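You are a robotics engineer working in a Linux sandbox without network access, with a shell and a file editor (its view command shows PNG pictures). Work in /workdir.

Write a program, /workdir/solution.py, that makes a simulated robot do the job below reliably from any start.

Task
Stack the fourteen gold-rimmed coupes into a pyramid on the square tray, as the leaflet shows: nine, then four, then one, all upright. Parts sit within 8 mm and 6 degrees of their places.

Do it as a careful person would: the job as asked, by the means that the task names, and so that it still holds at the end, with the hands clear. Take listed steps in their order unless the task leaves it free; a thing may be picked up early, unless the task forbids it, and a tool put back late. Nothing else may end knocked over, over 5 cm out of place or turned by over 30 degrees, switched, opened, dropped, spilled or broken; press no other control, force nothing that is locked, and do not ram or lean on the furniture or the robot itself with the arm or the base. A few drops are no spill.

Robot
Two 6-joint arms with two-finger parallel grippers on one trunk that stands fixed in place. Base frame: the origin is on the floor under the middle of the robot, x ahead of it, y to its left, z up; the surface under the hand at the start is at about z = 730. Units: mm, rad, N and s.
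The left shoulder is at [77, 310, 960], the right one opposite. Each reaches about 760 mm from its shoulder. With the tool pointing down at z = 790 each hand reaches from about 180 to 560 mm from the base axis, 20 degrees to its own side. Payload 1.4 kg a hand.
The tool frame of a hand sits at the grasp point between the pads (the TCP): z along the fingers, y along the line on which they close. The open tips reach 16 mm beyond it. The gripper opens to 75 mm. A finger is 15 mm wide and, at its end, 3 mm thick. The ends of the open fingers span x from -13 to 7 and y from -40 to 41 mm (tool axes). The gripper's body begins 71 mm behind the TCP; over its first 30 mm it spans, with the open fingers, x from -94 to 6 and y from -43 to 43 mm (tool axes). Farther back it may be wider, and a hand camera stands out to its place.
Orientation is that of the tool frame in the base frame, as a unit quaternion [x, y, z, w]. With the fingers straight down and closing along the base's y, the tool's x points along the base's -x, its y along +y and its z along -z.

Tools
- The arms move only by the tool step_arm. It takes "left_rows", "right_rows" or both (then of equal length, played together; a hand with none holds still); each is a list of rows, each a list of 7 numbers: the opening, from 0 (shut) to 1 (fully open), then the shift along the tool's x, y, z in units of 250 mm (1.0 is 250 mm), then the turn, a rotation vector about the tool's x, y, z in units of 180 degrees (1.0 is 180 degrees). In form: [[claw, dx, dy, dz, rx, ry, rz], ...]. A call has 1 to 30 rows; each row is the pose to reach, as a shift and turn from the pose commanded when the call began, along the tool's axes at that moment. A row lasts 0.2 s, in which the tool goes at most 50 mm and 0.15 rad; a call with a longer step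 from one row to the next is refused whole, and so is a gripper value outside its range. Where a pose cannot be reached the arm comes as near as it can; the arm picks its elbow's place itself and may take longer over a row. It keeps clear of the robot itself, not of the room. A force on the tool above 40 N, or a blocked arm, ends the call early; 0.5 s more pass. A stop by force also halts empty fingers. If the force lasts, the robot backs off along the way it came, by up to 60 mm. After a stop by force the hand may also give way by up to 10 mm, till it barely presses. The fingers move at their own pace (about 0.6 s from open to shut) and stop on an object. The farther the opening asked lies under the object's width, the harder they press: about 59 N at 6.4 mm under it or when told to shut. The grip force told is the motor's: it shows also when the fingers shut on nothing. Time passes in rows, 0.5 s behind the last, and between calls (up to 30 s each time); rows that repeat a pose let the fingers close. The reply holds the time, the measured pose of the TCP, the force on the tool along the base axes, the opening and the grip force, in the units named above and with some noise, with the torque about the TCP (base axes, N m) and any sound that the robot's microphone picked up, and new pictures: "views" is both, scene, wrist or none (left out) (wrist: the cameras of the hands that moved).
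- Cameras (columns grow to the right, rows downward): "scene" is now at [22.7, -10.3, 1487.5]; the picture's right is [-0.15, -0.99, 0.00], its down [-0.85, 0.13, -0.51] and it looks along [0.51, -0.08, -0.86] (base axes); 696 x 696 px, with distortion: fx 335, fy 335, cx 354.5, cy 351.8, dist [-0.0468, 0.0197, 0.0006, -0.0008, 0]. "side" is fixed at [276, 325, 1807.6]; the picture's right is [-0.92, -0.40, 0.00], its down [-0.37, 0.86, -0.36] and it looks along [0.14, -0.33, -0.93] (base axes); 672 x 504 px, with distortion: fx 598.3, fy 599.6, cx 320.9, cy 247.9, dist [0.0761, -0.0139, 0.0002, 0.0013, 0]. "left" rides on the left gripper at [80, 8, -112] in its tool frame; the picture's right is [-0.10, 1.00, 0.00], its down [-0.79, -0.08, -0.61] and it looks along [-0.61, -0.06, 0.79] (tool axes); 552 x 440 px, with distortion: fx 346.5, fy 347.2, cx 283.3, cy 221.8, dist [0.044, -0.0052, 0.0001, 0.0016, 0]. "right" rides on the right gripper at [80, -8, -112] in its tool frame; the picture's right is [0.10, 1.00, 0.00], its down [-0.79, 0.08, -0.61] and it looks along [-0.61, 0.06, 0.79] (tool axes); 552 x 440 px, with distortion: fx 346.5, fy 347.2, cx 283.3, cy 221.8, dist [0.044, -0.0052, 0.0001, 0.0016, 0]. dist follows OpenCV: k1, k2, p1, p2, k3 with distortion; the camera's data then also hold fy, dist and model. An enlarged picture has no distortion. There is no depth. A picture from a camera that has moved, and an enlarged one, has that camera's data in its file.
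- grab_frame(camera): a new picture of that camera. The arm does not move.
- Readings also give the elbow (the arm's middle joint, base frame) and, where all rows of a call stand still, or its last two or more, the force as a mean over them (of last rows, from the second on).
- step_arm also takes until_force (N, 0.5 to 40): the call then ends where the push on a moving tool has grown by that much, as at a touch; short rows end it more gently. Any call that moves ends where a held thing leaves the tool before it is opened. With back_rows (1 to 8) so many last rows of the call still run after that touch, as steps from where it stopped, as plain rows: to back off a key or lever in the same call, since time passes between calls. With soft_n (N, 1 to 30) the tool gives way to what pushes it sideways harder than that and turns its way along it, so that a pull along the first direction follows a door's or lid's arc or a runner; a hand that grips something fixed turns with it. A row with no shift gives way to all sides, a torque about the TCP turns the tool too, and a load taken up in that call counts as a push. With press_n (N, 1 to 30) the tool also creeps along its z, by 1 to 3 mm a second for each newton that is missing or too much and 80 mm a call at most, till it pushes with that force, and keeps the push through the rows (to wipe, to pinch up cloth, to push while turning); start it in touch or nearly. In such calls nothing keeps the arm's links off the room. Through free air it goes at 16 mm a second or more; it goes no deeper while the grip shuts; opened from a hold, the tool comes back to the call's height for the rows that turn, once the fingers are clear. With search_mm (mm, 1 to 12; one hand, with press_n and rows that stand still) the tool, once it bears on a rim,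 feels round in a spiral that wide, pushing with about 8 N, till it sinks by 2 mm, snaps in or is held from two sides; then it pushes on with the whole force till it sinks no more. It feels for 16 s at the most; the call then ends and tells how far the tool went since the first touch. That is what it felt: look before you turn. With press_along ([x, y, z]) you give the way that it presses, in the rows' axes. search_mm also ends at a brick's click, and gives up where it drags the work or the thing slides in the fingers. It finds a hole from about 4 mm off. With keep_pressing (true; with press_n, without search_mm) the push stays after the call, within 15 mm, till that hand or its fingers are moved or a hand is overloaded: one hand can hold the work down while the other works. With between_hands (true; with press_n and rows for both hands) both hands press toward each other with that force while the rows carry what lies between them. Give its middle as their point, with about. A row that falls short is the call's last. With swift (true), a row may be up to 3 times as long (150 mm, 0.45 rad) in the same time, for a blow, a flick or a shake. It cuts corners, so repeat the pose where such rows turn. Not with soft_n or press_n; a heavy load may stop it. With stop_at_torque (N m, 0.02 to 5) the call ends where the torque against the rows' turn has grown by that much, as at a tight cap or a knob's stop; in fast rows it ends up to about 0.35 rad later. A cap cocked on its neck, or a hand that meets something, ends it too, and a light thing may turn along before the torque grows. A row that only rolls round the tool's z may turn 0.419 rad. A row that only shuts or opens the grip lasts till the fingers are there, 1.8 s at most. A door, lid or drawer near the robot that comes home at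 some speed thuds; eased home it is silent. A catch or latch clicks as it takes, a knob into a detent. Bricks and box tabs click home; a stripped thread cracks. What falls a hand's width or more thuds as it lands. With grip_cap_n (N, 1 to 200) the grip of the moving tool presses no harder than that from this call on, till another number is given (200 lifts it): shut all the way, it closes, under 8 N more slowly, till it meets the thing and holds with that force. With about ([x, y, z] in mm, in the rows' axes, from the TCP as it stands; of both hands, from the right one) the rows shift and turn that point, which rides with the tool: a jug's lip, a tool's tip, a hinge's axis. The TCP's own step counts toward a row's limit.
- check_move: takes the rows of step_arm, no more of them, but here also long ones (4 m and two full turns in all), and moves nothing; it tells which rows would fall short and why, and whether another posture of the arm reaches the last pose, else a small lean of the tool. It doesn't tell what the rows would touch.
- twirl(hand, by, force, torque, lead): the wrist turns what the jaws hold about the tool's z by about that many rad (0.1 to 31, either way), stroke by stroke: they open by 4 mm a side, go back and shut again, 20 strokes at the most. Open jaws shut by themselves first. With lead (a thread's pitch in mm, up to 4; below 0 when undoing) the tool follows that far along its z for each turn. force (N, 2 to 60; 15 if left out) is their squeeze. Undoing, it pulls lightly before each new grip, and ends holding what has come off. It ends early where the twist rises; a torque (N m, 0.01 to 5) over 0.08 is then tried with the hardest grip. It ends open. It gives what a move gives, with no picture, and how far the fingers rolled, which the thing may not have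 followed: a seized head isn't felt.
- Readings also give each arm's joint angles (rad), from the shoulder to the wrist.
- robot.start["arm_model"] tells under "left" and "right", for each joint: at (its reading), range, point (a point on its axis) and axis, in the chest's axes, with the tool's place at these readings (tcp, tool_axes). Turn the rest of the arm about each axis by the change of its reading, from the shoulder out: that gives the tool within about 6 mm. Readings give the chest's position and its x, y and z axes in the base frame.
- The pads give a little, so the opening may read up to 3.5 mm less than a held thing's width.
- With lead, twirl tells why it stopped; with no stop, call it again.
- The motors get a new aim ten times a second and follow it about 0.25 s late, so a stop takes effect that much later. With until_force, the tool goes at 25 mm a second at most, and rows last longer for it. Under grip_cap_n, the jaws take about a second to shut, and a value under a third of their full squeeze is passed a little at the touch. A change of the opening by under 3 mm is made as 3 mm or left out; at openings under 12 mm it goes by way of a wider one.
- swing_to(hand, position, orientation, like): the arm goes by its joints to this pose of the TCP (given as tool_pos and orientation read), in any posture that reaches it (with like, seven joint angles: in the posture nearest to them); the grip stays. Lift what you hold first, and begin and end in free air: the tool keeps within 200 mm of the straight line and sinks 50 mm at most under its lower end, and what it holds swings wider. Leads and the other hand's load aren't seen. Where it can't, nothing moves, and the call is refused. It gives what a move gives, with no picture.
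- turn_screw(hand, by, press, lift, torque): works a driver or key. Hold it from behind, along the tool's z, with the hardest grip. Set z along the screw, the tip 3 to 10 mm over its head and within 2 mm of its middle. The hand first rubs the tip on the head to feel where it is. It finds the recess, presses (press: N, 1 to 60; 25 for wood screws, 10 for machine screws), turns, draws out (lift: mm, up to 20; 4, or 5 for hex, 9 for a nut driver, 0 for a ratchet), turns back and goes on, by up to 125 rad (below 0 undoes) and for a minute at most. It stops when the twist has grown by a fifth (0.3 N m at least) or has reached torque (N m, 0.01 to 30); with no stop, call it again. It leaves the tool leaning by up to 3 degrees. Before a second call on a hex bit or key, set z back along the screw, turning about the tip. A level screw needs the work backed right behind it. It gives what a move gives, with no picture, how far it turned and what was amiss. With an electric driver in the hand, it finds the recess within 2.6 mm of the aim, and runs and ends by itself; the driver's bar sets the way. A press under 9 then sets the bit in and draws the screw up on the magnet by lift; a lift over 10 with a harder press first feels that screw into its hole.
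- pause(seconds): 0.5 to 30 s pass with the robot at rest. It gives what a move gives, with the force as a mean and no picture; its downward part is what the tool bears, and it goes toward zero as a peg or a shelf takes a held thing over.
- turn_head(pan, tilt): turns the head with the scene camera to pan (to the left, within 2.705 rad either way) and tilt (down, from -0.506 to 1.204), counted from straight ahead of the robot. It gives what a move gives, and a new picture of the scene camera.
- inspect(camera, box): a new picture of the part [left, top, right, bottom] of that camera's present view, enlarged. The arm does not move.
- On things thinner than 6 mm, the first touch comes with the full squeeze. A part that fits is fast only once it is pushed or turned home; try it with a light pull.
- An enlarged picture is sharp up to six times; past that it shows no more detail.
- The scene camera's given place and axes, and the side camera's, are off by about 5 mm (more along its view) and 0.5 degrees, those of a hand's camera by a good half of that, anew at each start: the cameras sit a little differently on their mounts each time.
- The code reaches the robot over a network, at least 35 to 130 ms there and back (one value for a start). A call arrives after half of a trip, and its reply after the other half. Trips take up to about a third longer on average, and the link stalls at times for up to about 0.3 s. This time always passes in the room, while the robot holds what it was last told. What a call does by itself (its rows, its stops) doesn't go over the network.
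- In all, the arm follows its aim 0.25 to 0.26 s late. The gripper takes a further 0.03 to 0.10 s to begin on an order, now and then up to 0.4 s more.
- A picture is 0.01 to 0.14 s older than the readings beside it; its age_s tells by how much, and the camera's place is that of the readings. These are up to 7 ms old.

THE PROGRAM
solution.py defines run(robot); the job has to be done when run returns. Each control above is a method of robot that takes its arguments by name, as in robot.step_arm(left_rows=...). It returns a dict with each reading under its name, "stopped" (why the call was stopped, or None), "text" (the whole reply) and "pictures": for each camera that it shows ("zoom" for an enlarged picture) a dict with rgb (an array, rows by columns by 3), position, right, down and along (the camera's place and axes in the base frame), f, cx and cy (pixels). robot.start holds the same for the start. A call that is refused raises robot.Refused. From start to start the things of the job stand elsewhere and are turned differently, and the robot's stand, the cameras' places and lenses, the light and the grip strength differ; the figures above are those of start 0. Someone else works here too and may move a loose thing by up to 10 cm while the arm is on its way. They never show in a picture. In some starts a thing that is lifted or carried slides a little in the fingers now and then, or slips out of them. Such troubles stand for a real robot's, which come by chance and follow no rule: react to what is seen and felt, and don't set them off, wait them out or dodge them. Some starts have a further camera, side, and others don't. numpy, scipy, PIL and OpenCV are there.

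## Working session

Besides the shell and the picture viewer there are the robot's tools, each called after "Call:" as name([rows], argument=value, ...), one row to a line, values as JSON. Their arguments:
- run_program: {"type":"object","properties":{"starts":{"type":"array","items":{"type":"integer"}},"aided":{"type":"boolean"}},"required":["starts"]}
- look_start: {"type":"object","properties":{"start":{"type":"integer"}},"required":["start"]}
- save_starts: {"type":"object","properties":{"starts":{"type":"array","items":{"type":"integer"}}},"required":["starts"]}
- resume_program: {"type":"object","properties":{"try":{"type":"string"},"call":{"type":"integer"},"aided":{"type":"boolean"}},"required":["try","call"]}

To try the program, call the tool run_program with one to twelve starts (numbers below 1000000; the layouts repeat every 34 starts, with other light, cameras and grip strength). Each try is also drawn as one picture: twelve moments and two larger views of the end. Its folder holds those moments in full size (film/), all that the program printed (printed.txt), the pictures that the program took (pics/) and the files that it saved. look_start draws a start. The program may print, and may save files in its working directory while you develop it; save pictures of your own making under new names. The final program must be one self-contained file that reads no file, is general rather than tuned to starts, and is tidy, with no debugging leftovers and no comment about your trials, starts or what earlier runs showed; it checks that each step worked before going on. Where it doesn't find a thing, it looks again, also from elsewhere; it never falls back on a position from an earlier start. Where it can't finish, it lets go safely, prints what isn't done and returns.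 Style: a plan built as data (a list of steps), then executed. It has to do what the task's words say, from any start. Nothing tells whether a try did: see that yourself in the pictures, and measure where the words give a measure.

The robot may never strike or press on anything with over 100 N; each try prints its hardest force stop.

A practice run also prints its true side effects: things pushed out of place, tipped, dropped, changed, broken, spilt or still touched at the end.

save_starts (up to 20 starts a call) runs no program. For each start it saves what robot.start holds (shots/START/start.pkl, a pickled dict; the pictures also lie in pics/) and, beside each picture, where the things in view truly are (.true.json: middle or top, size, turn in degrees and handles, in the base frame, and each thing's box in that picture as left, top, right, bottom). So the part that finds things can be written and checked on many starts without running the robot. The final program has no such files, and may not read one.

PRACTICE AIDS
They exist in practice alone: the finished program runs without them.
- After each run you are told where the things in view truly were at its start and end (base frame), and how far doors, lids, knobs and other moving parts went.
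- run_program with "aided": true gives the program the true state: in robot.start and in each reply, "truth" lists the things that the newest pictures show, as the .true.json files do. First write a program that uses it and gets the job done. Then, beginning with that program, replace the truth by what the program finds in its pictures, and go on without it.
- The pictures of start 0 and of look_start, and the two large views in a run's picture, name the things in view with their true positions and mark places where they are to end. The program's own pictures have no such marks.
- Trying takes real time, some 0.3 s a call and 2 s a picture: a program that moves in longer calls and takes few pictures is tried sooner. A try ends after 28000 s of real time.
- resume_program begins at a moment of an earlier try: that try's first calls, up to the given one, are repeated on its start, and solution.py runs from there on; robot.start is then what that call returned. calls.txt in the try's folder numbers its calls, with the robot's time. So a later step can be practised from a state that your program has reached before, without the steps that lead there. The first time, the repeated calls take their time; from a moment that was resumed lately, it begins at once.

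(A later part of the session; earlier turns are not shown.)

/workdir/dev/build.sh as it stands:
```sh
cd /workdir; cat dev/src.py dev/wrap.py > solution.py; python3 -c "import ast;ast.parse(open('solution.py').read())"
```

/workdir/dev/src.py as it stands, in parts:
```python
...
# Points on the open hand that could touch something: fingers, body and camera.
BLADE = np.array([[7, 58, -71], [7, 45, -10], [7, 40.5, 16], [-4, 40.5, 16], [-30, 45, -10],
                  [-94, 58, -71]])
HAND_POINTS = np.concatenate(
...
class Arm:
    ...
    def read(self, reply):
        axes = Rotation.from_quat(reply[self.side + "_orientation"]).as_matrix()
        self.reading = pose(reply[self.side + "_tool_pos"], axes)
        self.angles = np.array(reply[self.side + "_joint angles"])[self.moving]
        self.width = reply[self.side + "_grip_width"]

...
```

```bash
cd /workdir && python3 - <<'E'
s=open('dev/src.py').read()
s=s.replace('''BLADE = np.array([[7, 58, -71], [7, 45, -10], [7, 40.5, 16], [-4, 40.5, 16], [-30, 45, -10],
                  [-94, 58, -71]])''','''BLADE = np.array([[7, 58, -71], [7, 45, -10], [7, 40.5, 16], [-8, 40.5, 16], [-30, 45, -15],
                  [-94, 58, -71]])''')
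open('dev/src.py','w').write(s)
E
sh dev/build.sh
export OMP_NUM_THREADS=1; (python3 dev/plan_sim.py $(seq 0 16) > dev/a.txt 2>&1 &  python3 dev/plan_sim.py $(seq 17 33) > dev/b.txt 2>&1; wait); cat dev/a.txt dev/b.txt | sed 's#/14/14##g'
```

```text
0 R265/25 L466/25 R445/25 L290/25 L372/30/14/4 R346/30/14/3 L295/25 L387/30/14/4 R279/30/14/4 L520/25 R384/25 L426/25 R584/30/14/3 R379/25 19
1 R276/25 L421/25 R250/25 L310/25 L267/25/14/3 R386/30/14/3 L363/25 L518/30/14/3 R475/30/14/4 L465/25 R392/25 L430/25 R487/30/14/3 R473/25 17
2 R340/25 L245/25 R422/25 L240/25 L361/30/14/4 R236/20/14/3 L336/25 L457/30/14/4 R237/20/14/2 L442/25 R316/25 L415/25 R431/30/14/4 R391/25 20
3 R286/25 L431/25 R257/25 L262/25 L310/30/14/3 R390/30/13/3 L393/25 L518/30/14/4 R345/30/14/3 L480/25 R475/25 L331/25 R342/30/14/4 R565/25 17
4 R285/25 L412/25/13/14 R242/25 L280/25 L313/30/14/4 R367/30/13/4 L391/25 L522/30/14/4 R471/30/14/4 L511/25 R488/25 L446/25 R338/30/14/3 R318/25 19
5 R252/25 L507/25 R494/25 L384/25 L256/25/14/3 R350/30/14/4 L311/25 L396/30/11/4 R275/30/14/4 L484/30 R502/25 L388/25 R368/30/14/4 R418/25 18
6 R280/25 L414/25 R262/25 L340/25 L280/30/14/3 R392/30/14/4 L380/25 L518/30/14/4 R484/30/14/4 L532/25 R363/25 L401/25 R494/30/14/4 R337/25 19
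7 R422/25 L530/25 R539/25 L452/25 L366/30/14/4 R325/30/14/4 L304/25 L430/30/14/3 R301/30/14/4 L573/30 R428/25 L496/25 R537/30/14/4 R422/30 18
8 R254/25 L423/25 R257/25 L298/25 L290/30/14/4 R391/30/13/3 L382/25 L514/30/14/4 R346/30/14/3 L474/25 R520/25 L422/25 R445/30/14/3 R532/25 20
9 R242/25 L415/25 R242/25 L338/25 L290/30/14/4 R354/30/14/4 L401/25 L549/30/14/4 R366/30/14/4 L497/25 R478/25 L401/25 R454/30/14/3 R531/25 19
10 R280/25 L288/25 R389/25 L266/25 L390/30/14/3 R233/20/14/2 L484/25 L378/30/14/4 R394/30/14/3 L578/25 R515/25 L501/25 R488/30/14/4 R400/25 17
11 R421/25 L258/25 R323/25 L205/15 L342/30/14/4 R235/20/14/2 L418/25 L309/30/14/4 R214/20/14/2 L409/25 R298/25 L421/25 R374/30/14/3 R468/25 19
12 R268/25 L421/25 R239/25 L334/25 L277/30/14/4 R364/30/14/4 L394/25 L504/30/14/4 R339/30/14/4 L345/25 R495/25 L541/25 R371/30/14/3 R529/25 19
13 R264/25 L528/25 R384/25 L325/25 L249/25/14/3 R272/30/14/4 L411/25 L378/30/14/4 R376/30/14/4 L496/25 R552/25 L356/25 R489/30/14/4 R390/25 17
14 R275/25 L392/25/13/14 R261/25 L320/25 L295/30/14/4 R407/30/14/3 L380/25 L530/30/14/4 R383/30/14/4 L481/25 R491/25 L490/25 R396/30/14/3 R512/25 16
15 R260/25 L430/25 R453/25 L319/25 L524/30/14/4 R352/30/14/3 L292/25 L399/30/14/4 R275/30/14/3 L483/30 R372/25 L385/25 R419/30/14/4 R522/25 17
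16 R251/25 L406/25 R254/25 L316/25 L297/30/14/4 R346/30/14/4 L400/25 L527/30/14/3 R479/30/14/4 L449/25 R475/25 L565/25 R344/30/14/4 R344/25 18
17 R295/25 L516/25 R256/25 L372/25 L244/25/14/3 R382/30/14/4 L302/25 L387/30/14/3 R283/30/14/3 L515/30 R525/25 L490/25 R376/30/14/4 R527/30 19
18 R435/25 L473/30 R526/25 L370/25 L548/30/14/4 R313/30/14/4 L426/25 L319/30/14/4 R422/30/14/4 L472/35 R576/25 L635/40 R313/30/14/4 R533/30 16
19 R454/25 L267/25 R303/25 L208/20 L363/30/14/4 R204/15/14/1 L204/15 L309/30/14/3 R188/10/14/1 L487/25 R301/25 L439/25 R479/30/14/4 R419/25 17
20 R513/25 L467/30/14/10 R422/25 L348/25 L437/30/14/4 R324/30/14/4 L315/25 L591/30/14/4 R423/30/14/4 L608/35 R526/25 L328/25 R338/30/14/4 R450/25 17
21 R300/25 L260/25 R265/25 L237/25 L370/30/14/4 R403/30/14/4 L349/25 L492/30/14/3 R485/30/14/4 L510/25 R393/25 L481/25 R480/30/14/4 R492/25 19
22 R271/25 L481/25 R455/25 L402/25 L314/30/14/4 R353/30/14/3 L289/25 L393/30/14/3 R286/30/14/4 L502/25 R383/25 L417/25 R488/30/14/4 R499/25 18
23 R287/25 L282/25 R252/25 L245/25 L381/30/14/4 R372/30/14/3 L363/25 L506/30/14/3 R344/30/14/3 L514/25 R495/25 L297/25 R418/30/14/3 R553/25 18
24 R350/25 L414/25 R440/25 L230/20 L316/30/14/4 R203/15/14/1 L225/20 L324/30/14/4 R196/10/14/1 L461/25 R324/25 L368/25 R280/30/14/3 R475/25 22
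25 R257/25 L269/25 R466/25 L357/25 L282/30/14/4 R371/30/14/3 L487/25 L374/30/14/4 R268/25/14/3 L485/25 R355/25 L568/25 R515/30/14/3 R519/25 20
26 R281/25 L526/25 R465/25 L294/25 L415/30/14/4 R265/25/14/3 L288/25 L383/30/14/4 R371/30/13/4 L539/30 R358/25 L433/25 R532/30/14/3 R474/25 18
27 R276/25 L420/25 R381/25 L275/25 L310/30/14/4 R284/30/14/3 L287/25 L400/30/14/4 R394/30/14/4 L573/25 R485/25 L486/25 R488/30/14/3 R452/25 17
28 R332/25/13/14 L257/25 R342/25 L232/20 L367/30/14/4 R200/15/14/2 L340/25 L450/30/14/4 R226/20/14/2 L431/25 R506/25 L353/25 R342/30/14/3 R525/25 19
29 R261/25 L498/25 R254/25 L411/25 L335/30/14/4 R361/30/14/4 L279/25 L380/30/14/4 R370/30/14/3 L472/25 R548/25 L395/25 R377/30/14/4 R518/25 19
30 R471/25 L423/25 R363/25 L277/25 L298/30/14/4 R234/20/14/2 L383/25 L561/30/14/4 R272/30/14/4 L518/25 R376/25 L435/25 R496/30/14/4 R431/25 17
31 R291/25 L504/25 R248/25 L408/25 L316/30/14/3 R373/30/14/4 L265/25 L363/30/14/4 R398/30/14/4 L481/25 R511/25 L310/25 R530/30/14/4 R410/25 17
32 R264/25 L408/30 R366/25 L306/25 L297/30/14/4 R275/30/14/4 L402/25 L560/30/14/4 R363/30/14/4 L503/30 R546/25 L371/25 R535/30/14/4 R420/25 15
33 R241/25 L498/25 R363/25 L400/25 L325/30/14/4 R274/30/14/4 L266/25 L379/30/14/4 R361/30/14/4 L481/30 R509/25 L477/25 R341/30/14/4 R520/25 17
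```

Call:
run_program(starts=[0,1,2,3,19,18], aided=true)

```text
start 0: the program ran to its end; ended at 534 s after 323 calls; force stops 0; side effects: none; picture: runs/008_start0/film.png
truly, at the start (base frame, mm): square drip tray middle [465.0, -46.0, 737.0], turned -88.0 degrees; gold-rimmed coupe middle [293.0, 128.0, 774.0], turned -92.0 degrees; gold-rimmed coupe middle [396.0, 140.0, 774.0], turned -91.0 degrees; gold-rimmed coupe middle [497.0, 139.0, 774.0], turned -96.0 degrees; gold-rimmed coupe middle [354.0, 275.0, 774.0], turned -94.0 degrees; gold-rimmed coupe middle [440.0, 227.0, 774.0], turned -81.0 degrees; gold-rimmed coupe middle [577.0, 242.0, 774.0], turned -106.0 degrees; gold-rimmed coupe middle [484.0, 340.0, 774.0], turned -73.0 degrees; gold-rimmed coupe middle [312.0, -219.0, 774.0], turned -93.0 degrees; gold-rimmed coupe middle [401.0, -242.0, 774.0], turned -86.0 degrees; gold-rimmed coupe middle [501.0, -244.0, 774.0], turned -60.0 degrees; gold-rimmed coupe middle [336.0, -338.0, 774.0], turned -114.0 degrees; gold-rimmed coupe middle [441.0, -345.0, 774.0], turned -119.0 degrees; gold-rimmed coupe middle [642.0, -258.0, 774.0], turned -98.0 degrees; gold-rimmed coupe middle [392.0, -483.0, 774.0], turned -105.0 degrees; riser tube middle [520.0, -690.0, 825.0], turned -90.0 degrees
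truly, at the end (base frame, mm): square drip tray middle [465.0, -46.0, 737.0], turned -88.0 degrees; gold-rimmed coupe middle [530.0, 24.0, 779.0], turned -115.0 degrees; gold-rimmed coupe middle [462.0, 21.0, 779.0], turned -109.0 degrees; gold-rimmed coupe middle [463.0, -47.0, 779.0], turned -99.0 degrees; gold-rimmed coupe middle [397.0, -49.0, 779.0], turned -112.0 degrees; gold-rimmed coupe middle [393.0, 19.0, 779.0], turned -111.0 degrees; gold-rimmed coupe middle [496.0, -10.0, 867.0], turned -136.0 degrees; gold-rimmed coupe middle [431.0, -15.0, 867.0], turned -101.0 degrees; gold-rimmed coupe middle [532.0, -44.0, 779.0], turned -37.0 degrees; gold-rimmed coupe middle [466.0, -114.0, 779.0], turned -46.0 degrees; gold-rimmed coupe middle [536.0, -111.0, 779.0], turned 0.0 degrees; gold-rimmed coupe middle [398.0, -118.0, 779.0], turned -59.0 degrees; gold-rimmed coupe middle [500.0, -79.0, 867.0], turned -39.0 degrees; gold-rimmed coupe middle [642.0, -258.0, 774.0], turned -98.0 degrees; gold-rimmed coupe middle [392.0, -483.0, 774.0], turned -105.0 degrees; red seal middle [395.0, -730.0, 752.0], turned -90.0 degrees
set a coupe: back row, middle: the coupe is not where it was
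set a coupe: second layer, back right: the coupe slid in the fingers
set a coupe: back row, middle: no coupe can be brought there
set a coupe: back row, middle: no coupe can be brought there
set a coupe: back row, middle: no coupe can be brought there
set a coupe: back row, middle: no coupe can be brought there
Not done: set a coupe: back row, middle; set a coupe: second layer, front right; set a coupe: top
real 479 cpu 46

start 1: the program ran to its end; ended at 619 s after 470 calls; force stops 0; side effects: none; picture: runs/008_start1/film.png
truly, at the start (base frame, mm): square drip tray middle [436.0, -56.0, 737.0], turned -82.0 degrees; gold-rimmed coupe middle [320.0, 131.0, 774.0], turned -100.0 degrees; gold-rimmed coupe middle [448.0, 137.0, 774.0], turned -81.0 degrees; gold-rimmed coupe middle [550.0, 131.0, 774.0], turned -101.0 degrees; gold-rimmed coupe middle [318.0, 229.0, 774.0], turned -65.0 degrees; gold-rimmed coupe middle [417.0, 232.0, 774.0], turned -89.0 degrees; gold-rimmed coupe middle [520.0, 230.0, 774.0], turned -89.0 degrees; gold-rimmed coupe middle [489.0, 328.0, 774.0], turned -109.0 degrees; gold-rimmed coupe middle [332.0, -253.0, 774.0], turned -99.0 degrees; gold-rimmed coupe middle [443.0, -256.0, 774.0], turned -99.0 degrees; gold-rimmed coupe middle [533.0, -262.0, 774.0], turned -88.0 degrees; gold-rimmed coupe middle [295.0, -386.0, 774.0], turned -76.0 degrees; gold-rimmed coupe middle [448.0, -353.0, 774.0], turned -115.0 degrees; gold-rimmed coupe middle [542.0, -371.0, 774.0], turned -101.0 degrees; gold-rimmed coupe middle [491.0, -495.0, 774.0], turned -94.0 degrees; leaflet middle [713.0, -153.0, 863.0], turned -94.0 degrees
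truly, at the end (base frame, mm): square drip tray middle [436.0, -56.0, 737.0], turned -82.0 degrees; gold-rimmed coupe middle [436.0, -56.0, 779.0], turned -82.0 degrees; gold-rimmed coupe middle [493.0, 21.0, 779.0], turned -112.0 degrees; gold-rimmed coupe middle [359.0, 1.0, 779.0], turned -118.0 degrees; gold-rimmed coupe middle [427.0, 11.0, 779.0], turned -85.0 degrees; gold-rimmed coupe middle [369.0, -65.0, 779.0], turned -94.0 degrees; gold-rimmed coupe middle [464.0, -17.0, 867.0], turned -119.0 degrees; gold-rimmed coupe middle [397.0, -28.0, 867.0], turned -131.0 degrees; gold-rimmed coupe middle [503.0, -46.0, 779.0], turned -78.0 degrees; gold-rimmed coupe middle [446.0, -123.0, 779.0], turned -54.0 degrees; gold-rimmed coupe middle [378.0, -134.0, 779.0], turned -40.0 degrees; gold-rimmed coupe middle [514.0, -113.0, 779.0], turned 16.0 degrees; gold-rimmed coupe middle [474.0, -85.0, 867.0], turned -37.0 degrees; gold-rimmed coupe middle [542.0, -371.0, 774.0], turned -101.0 degrees; gold-rimmed coupe middle [491.0, -495.0, 774.0], turned -94.0 degrees; red seal middle [395.0, -730.0, 752.0], turned -90.0 degrees
set a coupe: back row, middle: no coupe can be brought there
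set a coupe: back row, middle: no coupe can be brought there
set a coupe: back row, middle: no coupe can be brought there
set a coupe: back row, middle: no coupe can be brought there
set a coupe: back row, middle: no coupe can be brought there
Not done: set a coupe: back row, middle; set a coupe: second layer, front right; set a coupe: top
real 600 cpu 55

start 2: the program ran to its end; ended at 463 s after 299 calls; force stops 0; side effects: none; picture: runs/008_start2/film.png
truly, at the start (base frame, mm): square drip tray middle [380.0, -24.0, 737.0], turned -98.0 degrees; gold-rimmed coupe middle [260.0, 159.0, 774.0], turned -94.0 degrees; gold-rimmed coupe middle [404.0, 190.0, 774.0], turned -88.0 degrees; gold-rimmed coupe middle [501.0, 181.0, 774.0], turned -86.0 degrees; gold-rimmed coupe middle [300.0, 316.0, 774.0], turned -97.0 degrees; gold-rimmed coupe middle [395.0, 278.0, 774.0], turned -95.0 degrees; gold-rimmed coupe middle [502.0, 295.0, 774.0], turned -54.0 degrees; gold-rimmed coupe middle [463.0, 398.0, 774.0], turned -87.0 degrees; gold-rimmed coupe middle [280.0, -215.0, 774.0], turned -80.0 degrees; gold-rimmed coupe middle [387.0, -208.0, 774.0], turned -89.0 degrees; gold-rimmed coupe middle [474.0, -219.0, 774.0], turned -90.0 degrees; gold-rimmed coupe middle [294.0, -335.0, 774.0], turned -88.0 degrees; gold-rimmed coupe middle [376.0, -304.0, 774.0], turned -95.0 degrees; gold-rimmed coupe middle [491.0, -318.0, 774.0], turned -120.0 degrees; gold-rimmed coupe middle [431.0, -424.0, 774.0], turned -99.0 degrees; leaflet middle [712.0, -59.0, 863.0], turned -107.0 degrees
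truly, at the end (base frame, mm): square drip tray middle [380.0, -24.0, 737.0], turned -98.0 degrees; gold-rimmed coupe middle [381.0, -26.0, 779.0], turned -93.0 degrees; gold-rimmed coupe middle [389.0, 43.0, 779.0], turned -145.0 degrees; gold-rimmed coupe middle [322.0, 53.0, 779.0], turned -123.0 degrees; gold-rimmed coupe middle [457.0, 34.0, 779.0], turned -171.0 degrees; gold-rimmed coupe middle [314.0, -14.0, 779.0], turned -117.0 degrees; gold-rimmed coupe middle [417.0, 5.0, 867.0], turned -93.0 degrees; gold-rimmed coupe middle [463.0, 398.0, 774.0], turned -87.0 degrees; gold-rimmed coupe middle [372.0, -91.0, 779.0], turned -65.0 degrees; gold-rimmed coupe middle [447.0, -33.0, 779.0], turned -61.0 degrees; gold-rimmed coupe middle [438.0, -102.0, 779.0], turned -46.0 degrees; gold-rimmed coupe middle [304.0, -82.0, 779.0], turned -44.0 degrees; gold-rimmed coupe middle [409.0, -62.0, 867.0], turned -40.0 degrees; gold-rimmed coupe middle [491.0, -318.0, 774.0], turned -120.0 degrees; gold-rimmed coupe middle [431.0, -424.0, 774.0], turned -99.0 degrees; riser tube middle [470.0, -640.0, 825.0], turned -90.0 degrees
set a coupe: front row, middle: the coupe is not where it was
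set a coupe: back row, middle: no coupe can be brought there
set a coupe: back row, middle: no coupe can be brought there
set a coupe: back row, middle: no coupe can be brought there
set a coupe: back row, middle: no coupe can be brought there
set a coupe: back row, middle: no coupe can be brought there
Not done: set a coupe: back row, middle; set a coupe: second layer, front left; set a coupe: second layer, front right; set a coupe: top
real 425 cpu 43

start 3: the program ran to its end; ended at 455 s after 274 calls; force stops 0; side effects: none; picture: runs/008_start3/film.png
truly, at the start (base frame, mm): square drip tray middle [432.0, -71.0, 737.0], turned -100.0 degrees; gold-rimmed coupe middle [314.0, 122.0, 774.0], turned -72.0 degrees; gold-rimmed coupe middle [455.0, 127.0, 774.0], turned -87.0 degrees; gold-rimmed coupe middle [546.0, 121.0, 774.0], turned -90.0 degrees; gold-rimmed coupe middle [311.0, 226.0, 774.0], turned -71.0 degrees; gold-rimmed coupe middle [445.0, 219.0, 774.0], turned -100.0 degrees; gold-rimmed coupe middle [537.0, 244.0, 774.0], turned -99.0 degrees; gold-rimmed coupe middle [389.0, 339.0, 774.0], turned -87.0 degrees; gold-rimmed coupe middle [343.0, -262.0, 774.0], turned -88.0 degrees; gold-rimmed coupe middle [448.0, -265.0, 774.0], turned -88.0 degrees; gold-rimmed coupe middle [533.0, -262.0, 774.0], turned -85.0 degrees; gold-rimmed coupe middle [313.0, -347.0, 774.0], turned -84.0 degrees; gold-rimmed coupe middle [401.0, -354.0, 774.0], turned -99.0 degrees; gold-rimmed coupe middle [625.0, -305.0, 774.0], turned -110.0 degrees; gold-rimmed coupe middle [367.0, -450.0, 774.0], turned -92.0 degrees; red seal middle [395.0, -730.0, 752.0], turned -90.0 degrees
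truly, at the end (base frame, mm): square drip tray middle [432.0, -71.0, 737.0], turned -100.0 degrees; gold-rimmed coupe middle [445.0, -4.0, 779.0], turned -95.0 degrees; gold-rimmed coupe middle [509.0, -17.0, 779.0], turned -122.0 degrees; gold-rimmed coupe middle [376.0, 10.0, 779.0], turned -127.0 degrees; gold-rimmed coupe middle [432.0, -70.0, 779.0], turned -93.0 degrees; gold-rimmed coupe middle [365.0, -58.0, 779.0], turned -125.0 degrees; gold-rimmed coupe middle [471.0, -44.0, 867.0], turned -132.0 degrees; gold-rimmed coupe middle [389.0, 339.0, 774.0], turned -87.0 degrees; gold-rimmed coupe middle [499.0, -83.0, 779.0], turned -88.0 degrees; gold-rimmed coupe middle [419.0, -137.0, 779.0], turned -66.0 degrees; gold-rimmed coupe middle [461.0, -109.0, 867.0], turned -37.0 degrees; gold-rimmed coupe middle [487.0, -149.0, 779.0], turned -22.0 degrees; gold-rimmed coupe middle [353.0, -126.0, 779.0], turned -57.0 degrees; gold-rimmed coupe middle [625.0, -305.0, 774.0], turned -110.0 degrees; gold-rimmed coupe middle [367.0, -450.0, 774.0], turned -92.0 degrees; red seal middle [395.0, -730.0, 752.0], turned -90.0 degrees
set a coupe: back row, middle: no coupe can be brought there
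set a coupe: back row, middle: no coupe can be brought there
set a coupe: back row, middle: no coupe can be brought there
set a coupe: back row, middle: no coupe can be brought there
set a coupe: back row, middle: no coupe can be brought there
Not done: set a coupe: back row, middle; set a coupe: second layer, front left; set a coupe: second layer, front right; set a coupe: top
real 426 cpu 39

start 19: the program ran to its end; ended at 484 s after 349 calls; force stops 0; side effects: none; picture: runs/008_start19/film.png
truly, at the start (base frame, mm): square drip tray middle [421.0, -24.0, 737.0], turned -81.0 degrees; gold-rimmed coupe middle [291.0, 166.0, 774.0], turned -75.0 degrees; gold-rimmed coupe middle [405.0, 185.0, 774.0], turned -93.0 degrees; gold-rimmed coupe middle [529.0, 168.0, 774.0], turned -79.0 degrees; gold-rimmed coupe middle [264.0, 256.0, 774.0], turned -82.0 degrees; gold-rimmed coupe middle [368.0, 275.0, 774.0], turned -99.0 degrees; gold-rimmed coupe middle [499.0, 302.0, 774.0], turned -85.0 degrees; gold-rimmed coupe middle [255.0, 361.0, 774.0], turned -109.0 degrees; gold-rimmed coupe middle [245.0, -215.0, 774.0], turned -106.0 degrees; gold-rimmed coupe middle [351.0, -217.0, 774.0], turned -91.0 degrees; gold-rimmed coupe middle [506.0, -213.0, 774.0], turned -96.0 degrees; gold-rimmed coupe middle [246.0, -329.0, 774.0], turned -95.0 degrees; gold-rimmed coupe middle [361.0, -296.0, 774.0], turned -91.0 degrees; gold-rimmed coupe middle [539.0, -314.0, 774.0], turned -71.0 degrees; gold-rimmed coupe middle [458.0, -430.0, 774.0], turned -123.0 degrees; leaflet middle [711.0, 33.0, 863.0], turned -93.0 degrees
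truly, at the end (base frame, mm): square drip tray middle [421.0, -24.0, 737.0], turned -81.0 degrees; gold-rimmed coupe middle [476.0, 56.0, 779.0], turned -100.0 degrees; gold-rimmed coupe middle [412.0, 42.0, 779.0], turned -108.0 degrees; gold-rimmed coupe middle [344.0, 32.0, 779.0], turned -98.0 degrees; gold-rimmed coupe middle [423.0, -25.0, 779.0], turned -106.0 degrees; gold-rimmed coupe middle [356.0, -36.0, 779.0], turned -117.0 degrees; gold-rimmed coupe middle [449.0, 15.0, 867.0], turned -122.0 degrees; gold-rimmed coupe middle [255.0, 361.0, 774.0], turned -109.0 degrees; gold-rimmed coupe middle [226.0, -125.0, 774.0], turned -106.0 degrees; gold-rimmed coupe middle [488.0, -11.0, 779.0], turned -123.0 degrees; gold-rimmed coupe middle [499.0, -79.0, 779.0], turned -38.0 degrees; gold-rimmed coupe middle [366.0, -100.0, 779.0], turned -62.0 degrees; gold-rimmed coupe middle [434.0, -90.0, 779.0], turned -39.0 degrees; gold-rimmed coupe middle [459.0, -53.0, 867.0], turned 4.0 degrees; gold-rimmed coupe middle [458.0, -430.0, 774.0], turned -123.0 degrees; riser tube middle [470.0, -640.0, 825.0], turned -90.0 degrees
set a coupe: back row, middle: the coupe is not where it was
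set a coupe: back row, middle: no coupe can be brought there
set a coupe: back row, middle: no coupe can be brought there
set a coupe: back row, middle: no coupe can be brought there
set a coupe: back row, middle: no coupe can be brought there
Not done: set a coupe: back row, middle; set a coupe: second layer, front left; set a coupe: second layer, front right; set a coupe: top
real 458 cpu 43

start 18: the program ran to its end; ended at 549 s after 410 calls; force stops 0; side effects: none; picture: runs/008_start18/film.png
truly, at the start (base frame, mm): square drip tray middle [497.0, -70.0, 737.0], turned -88.0 degrees; gold-rimmed coupe middle [391.0, 135.0, 774.0], turned -90.0 degrees; gold-rimmed coupe middle [496.0, 116.0, 774.0], turned -101.0 degrees; gold-rimmed coupe middle [583.0, 137.0, 774.0], turned -86.0 degrees; gold-rimmed coupe middle [373.0, 236.0, 774.0], turned -83.0 degrees; gold-rimmed coupe middle [479.0, 222.0, 774.0], turned -62.0 degrees; gold-rimmed coupe middle [688.0, 205.0, 774.0], turned -58.0 degrees; gold-rimmed coupe middle [530.0, 342.0, 774.0], turned -101.0 degrees; gold-rimmed coupe middle [370.0, -257.0, 774.0], turned -106.0 degrees; gold-rimmed coupe middle [494.0, -268.0, 774.0], turned -101.0 degrees; gold-rimmed coupe middle [585.0, -269.0, 774.0], turned -91.0 degrees; gold-rimmed coupe middle [367.0, -361.0, 774.0], turned -71.0 degrees; gold-rimmed coupe middle [477.0, -362.0, 774.0], turned -84.0 degrees; gold-rimmed coupe middle [631.0, -377.0, 774.0], turned -99.0 degrees; gold-rimmed coupe middle [566.0, -467.0, 774.0], turned -78.0 degrees; red seal middle [445.0, -730.0, 752.0], turned -90.0 degrees
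truly, at the end (base frame, mm): square drip tray middle [497.0, -70.0, 737.0], turned -88.0 degrees; gold-rimmed coupe middle [498.0, -69.0, 779.0], turned -88.0 degrees; gold-rimmed coupe middle [561.0, 2.0, 779.0], turned -132.0 degrees; gold-rimmed coupe middle [493.0, -1.0, 779.0], turned -110.0 degrees; gold-rimmed coupe middle [426.0, -5.0, 779.0], turned -117.0 degrees; gold-rimmed coupe middle [429.0, -73.0, 779.0], turned -78.0 degrees; gold-rimmed coupe middle [688.0, 205.0, 774.0], turned -58.0 degrees; gold-rimmed coupe middle [530.0, -36.0, 867.0], turned -141.0 degrees; gold-rimmed coupe middle [498.0, -137.0, 779.0], turned -70.0 degrees; gold-rimmed coupe middle [564.0, -68.0, 779.0], turned -77.0 degrees; gold-rimmed coupe middle [566.0, -134.0, 779.0], turned -28.0 degrees; gold-rimmed coupe middle [367.0, -361.0, 774.0], turned -71.0 degrees; gold-rimmed coupe middle [430.0, -139.0, 779.0], turned -28.0 degrees; gold-rimmed coupe middle [532.0, -103.0, 867.0], turned -26.0 degrees; gold-rimmed coupe middle [566.0, -467.0, 774.0], turned -78.0 degrees; red seal middle [445.0, -730.0, 752.0], turned -90.0 degrees
set a coupe: middle row, middle: the coupe is not where it was
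set a coupe: second layer, front left: things are not where they were
set a coupe: back row, middle: no coupe can be brought there
set a coupe: back row, middle: no coupe can be brought there
set a coupe: back row, middle: no coupe can be brought there
set a coupe: back row, middle: no coupe can be brought there
set a coupe: back row, middle: no coupe can be brought there
Not done: set a coupe: back row, middle; set a coupe: second layer, front left; set a coupe: second layer, front right; set a coupe: top
real 530 cpu 51
```

```bash
cd /workdir && cat > dev/sm.sh <<'E'
for d in "$@"; do echo "== $d  pick $(grep -c ' pick ' $d/log.txt) lower $(grep -c ' lower ' $d/log.txt) wide $(grep -c 'locate [2-9]' $d/log.txt) rimwide $(grep -c ' rim 16' $d/log.txt) checks $(grep -c 'check_move' $d/calls.txt) $(grep fingers $d/log.txt | grep -v TROUBLE | sed 's/.*fingers//' | tr '\n' ' ')"; grep "SLID\|NOLOCATE\|NORIM\|TROUBLE\|REFUSED\|TEXT step" $d/log.txt | cut -c1-220 | head -${N:-8}; done
E
sh dev/sm.sh runs/008*| grep -v "no coupe can"; for s in 0 1 18; do grep "survey" runs/008_start$s/log.txt | tail -1; grep view_tray runs/008_start$s/log.txt | awk '{printf "%s ",$4}'; echo; done
```

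```text
== runs/008_start0  pick 46 lower 58 wide 10 rimwide 3 checks 14  left [-0.25 -2.25 -4.  ] 0.8  right [-4.75 -1.75  7.  ] 0.79 
[36 57s] TROUBLE set a coupe: back row, middle the coupe is not where it was
[85 152s] SLID [-7.69 -0.63 -7.11] [-10.11  -0.24  -9.03] [-0.12 -0.48  0.06]
[215 395s] NOLOCATE 0 0.0
[236 434s] SLID [-9.87 -0.36 -6.9 ] [ 1.19 -0.04 18.92] [-0.16 -0.55  0.09]
[236 434s] NOLOCATE 0 0.0
[236 434s] TROUBLE deliver the coupe slid in the fingers 58.8
[237 436s] NOLOCATE 12 1.0
[238 438s] NOLOCATE 0 0.0
== runs/008_start1  pick 47 lower 68 wide 2 rimwide 0 checks 12  left [-0.75 -1.   -1.5 ] 0.82  right [-0.25  1.25 -1.5 ] 0.8 
== runs/008_start18  pick 39 lower 63 wide 3 rimwide 1 checks 13  left [ 3.75 -2.25 -1.5 ] 0.82  right [-1.25 -2.5   2.75] 0.8 
[95 164s] TROUBLE set a coupe: middle row, middle the coupe is not where it was
[291 478s] NOLOCATE 3 0.04
[292 480s] TROUBLE set a coupe: second layer, front left things are not where they were
== runs/008_start19  pick 39 lower 59 wide 6 rimwide 3 checks 65  left [ 2.   -1.25  2.5 ] 0.8  right [2.25 3.   2.25] 0.79 
[36 61s] TROUBLE set a coupe: back row, middle the coupe is not where it was
[121 194s] SLID [-8.23 -0.62 -8.75] [-5.72 -0.04 -0.96] [-0.47 -0.12  0.16]
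[253 386s] NOLOCATE 129 0.38
[254 388s] NOLOCATE 126 0.37
[297 446s] SLID [-8.76 -0.37 -6.4 ] [-10.21  -0.16  -9.3 ] [-0.17  0.01  0.08]
[297 446s] NOLOCATE 0 0.0
[298 448s] NOLOCATE 22 1.0
== runs/008_start2  pick 36 lower 54 wide 2 rimwide 1 checks 35  left [1.5  0.75 4.25] 0.81  right [ 1.5   1.25 -1.25] 0.79 
[170 278s] TROUBLE set a coupe: front row, middle the coupe is not where it was
[241 400s] SLID [-8.54 -0.78 -8.17] [-10.63  -0.03 -10.39] [ 0.07 -0.3  -0.03]
== runs/008_start3  pick 35 lower 55 wide 2 rimwide 1 checks 11  left [ 0.25 -2.25  1.25] 0.78  right [-2.25  2.75  0.25] 0.79 
[216 390s] NOLOCATE 0 0.0
[217 392s] NOLOCATE 0 0.0
[323 525s] survey loose 3 placed [(2.3, 2.0, 1.5), (3.0, -1.3, 3.4), (-1.2, -0.3, 2.0), (0.2, 1.6, 2.0), (-0.6, -1.5, 0.3), (-1.2, 0.4, 0.0), (-3.2, 2.3, 0.0), (-3.1, -3.3, 0.3), (-0.3, 1.9, 0.3), (0.9, -0.9, 0.1), (0.4, -0.1, 0.1)]
1.0 1.0 1.0 1.0 0.98 0.95 0.93 0.82 0.73 0.67 0.58 0.49 0.42 0.41 0.41 0.38 0.36 0.36 0.37 0.36 0.36 
[470 616s] survey loose 2 placed [(1.3, 1.7, 2.0), (3.3, -2.2, 2.4), (0.4, 0.1, 0.9), (0.5, 1.4, 1.5), (0.5, -2.2, 0.1), (-1.2, 0.3, 0.2), (-1.9, 1.5, 0.3), (-1.8, -2.6, 0.2), (-0.1, 1.8, 0.2), (0.6, -0.9, 0.3), (-1.3, 0.1, 0.0)]
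1.0 1.0 1.0 0.98 0.96 0.94 0.84 0.76 0.71 0.61 0.53 0.45 0.45 0.43 0.44 0.41 0.43 0.42 0.44 0.42 0.38 0.4 0.22 0.42 0.38 0.37 0.4 0.22 0.41 0.39 0.38 0.39 0.23 0.41 0.38 
[410 549s] survey loose 3 placed [(2.7, -0.0, 4.8), (1.4, 3.8, 2.4), (2.0, -1.3, 4.2), (1.7, 0.9, 0.6), (-0.7, 3.3, 0.5), (-0.5, -1.0, 0.2), (-0.9, -0.1, 0.3), (-2.0, 2.0, 0.2), (-2.6, -0.4, 0.6), (1.8, 0.3, 0.1), (1.2, -0.9, 0.2)]
1.0 1.0 1.0 0.98 0.96 0.95 0.95 0.84 0.75 0.69 0.6 0.5 0.44 0.42 0.42 0.43 0.46 0.41 0.44 0.44 0.4 0.43 0.4 0.44 0.45 0.4 0.4 0.4 0.44 0.44 
```

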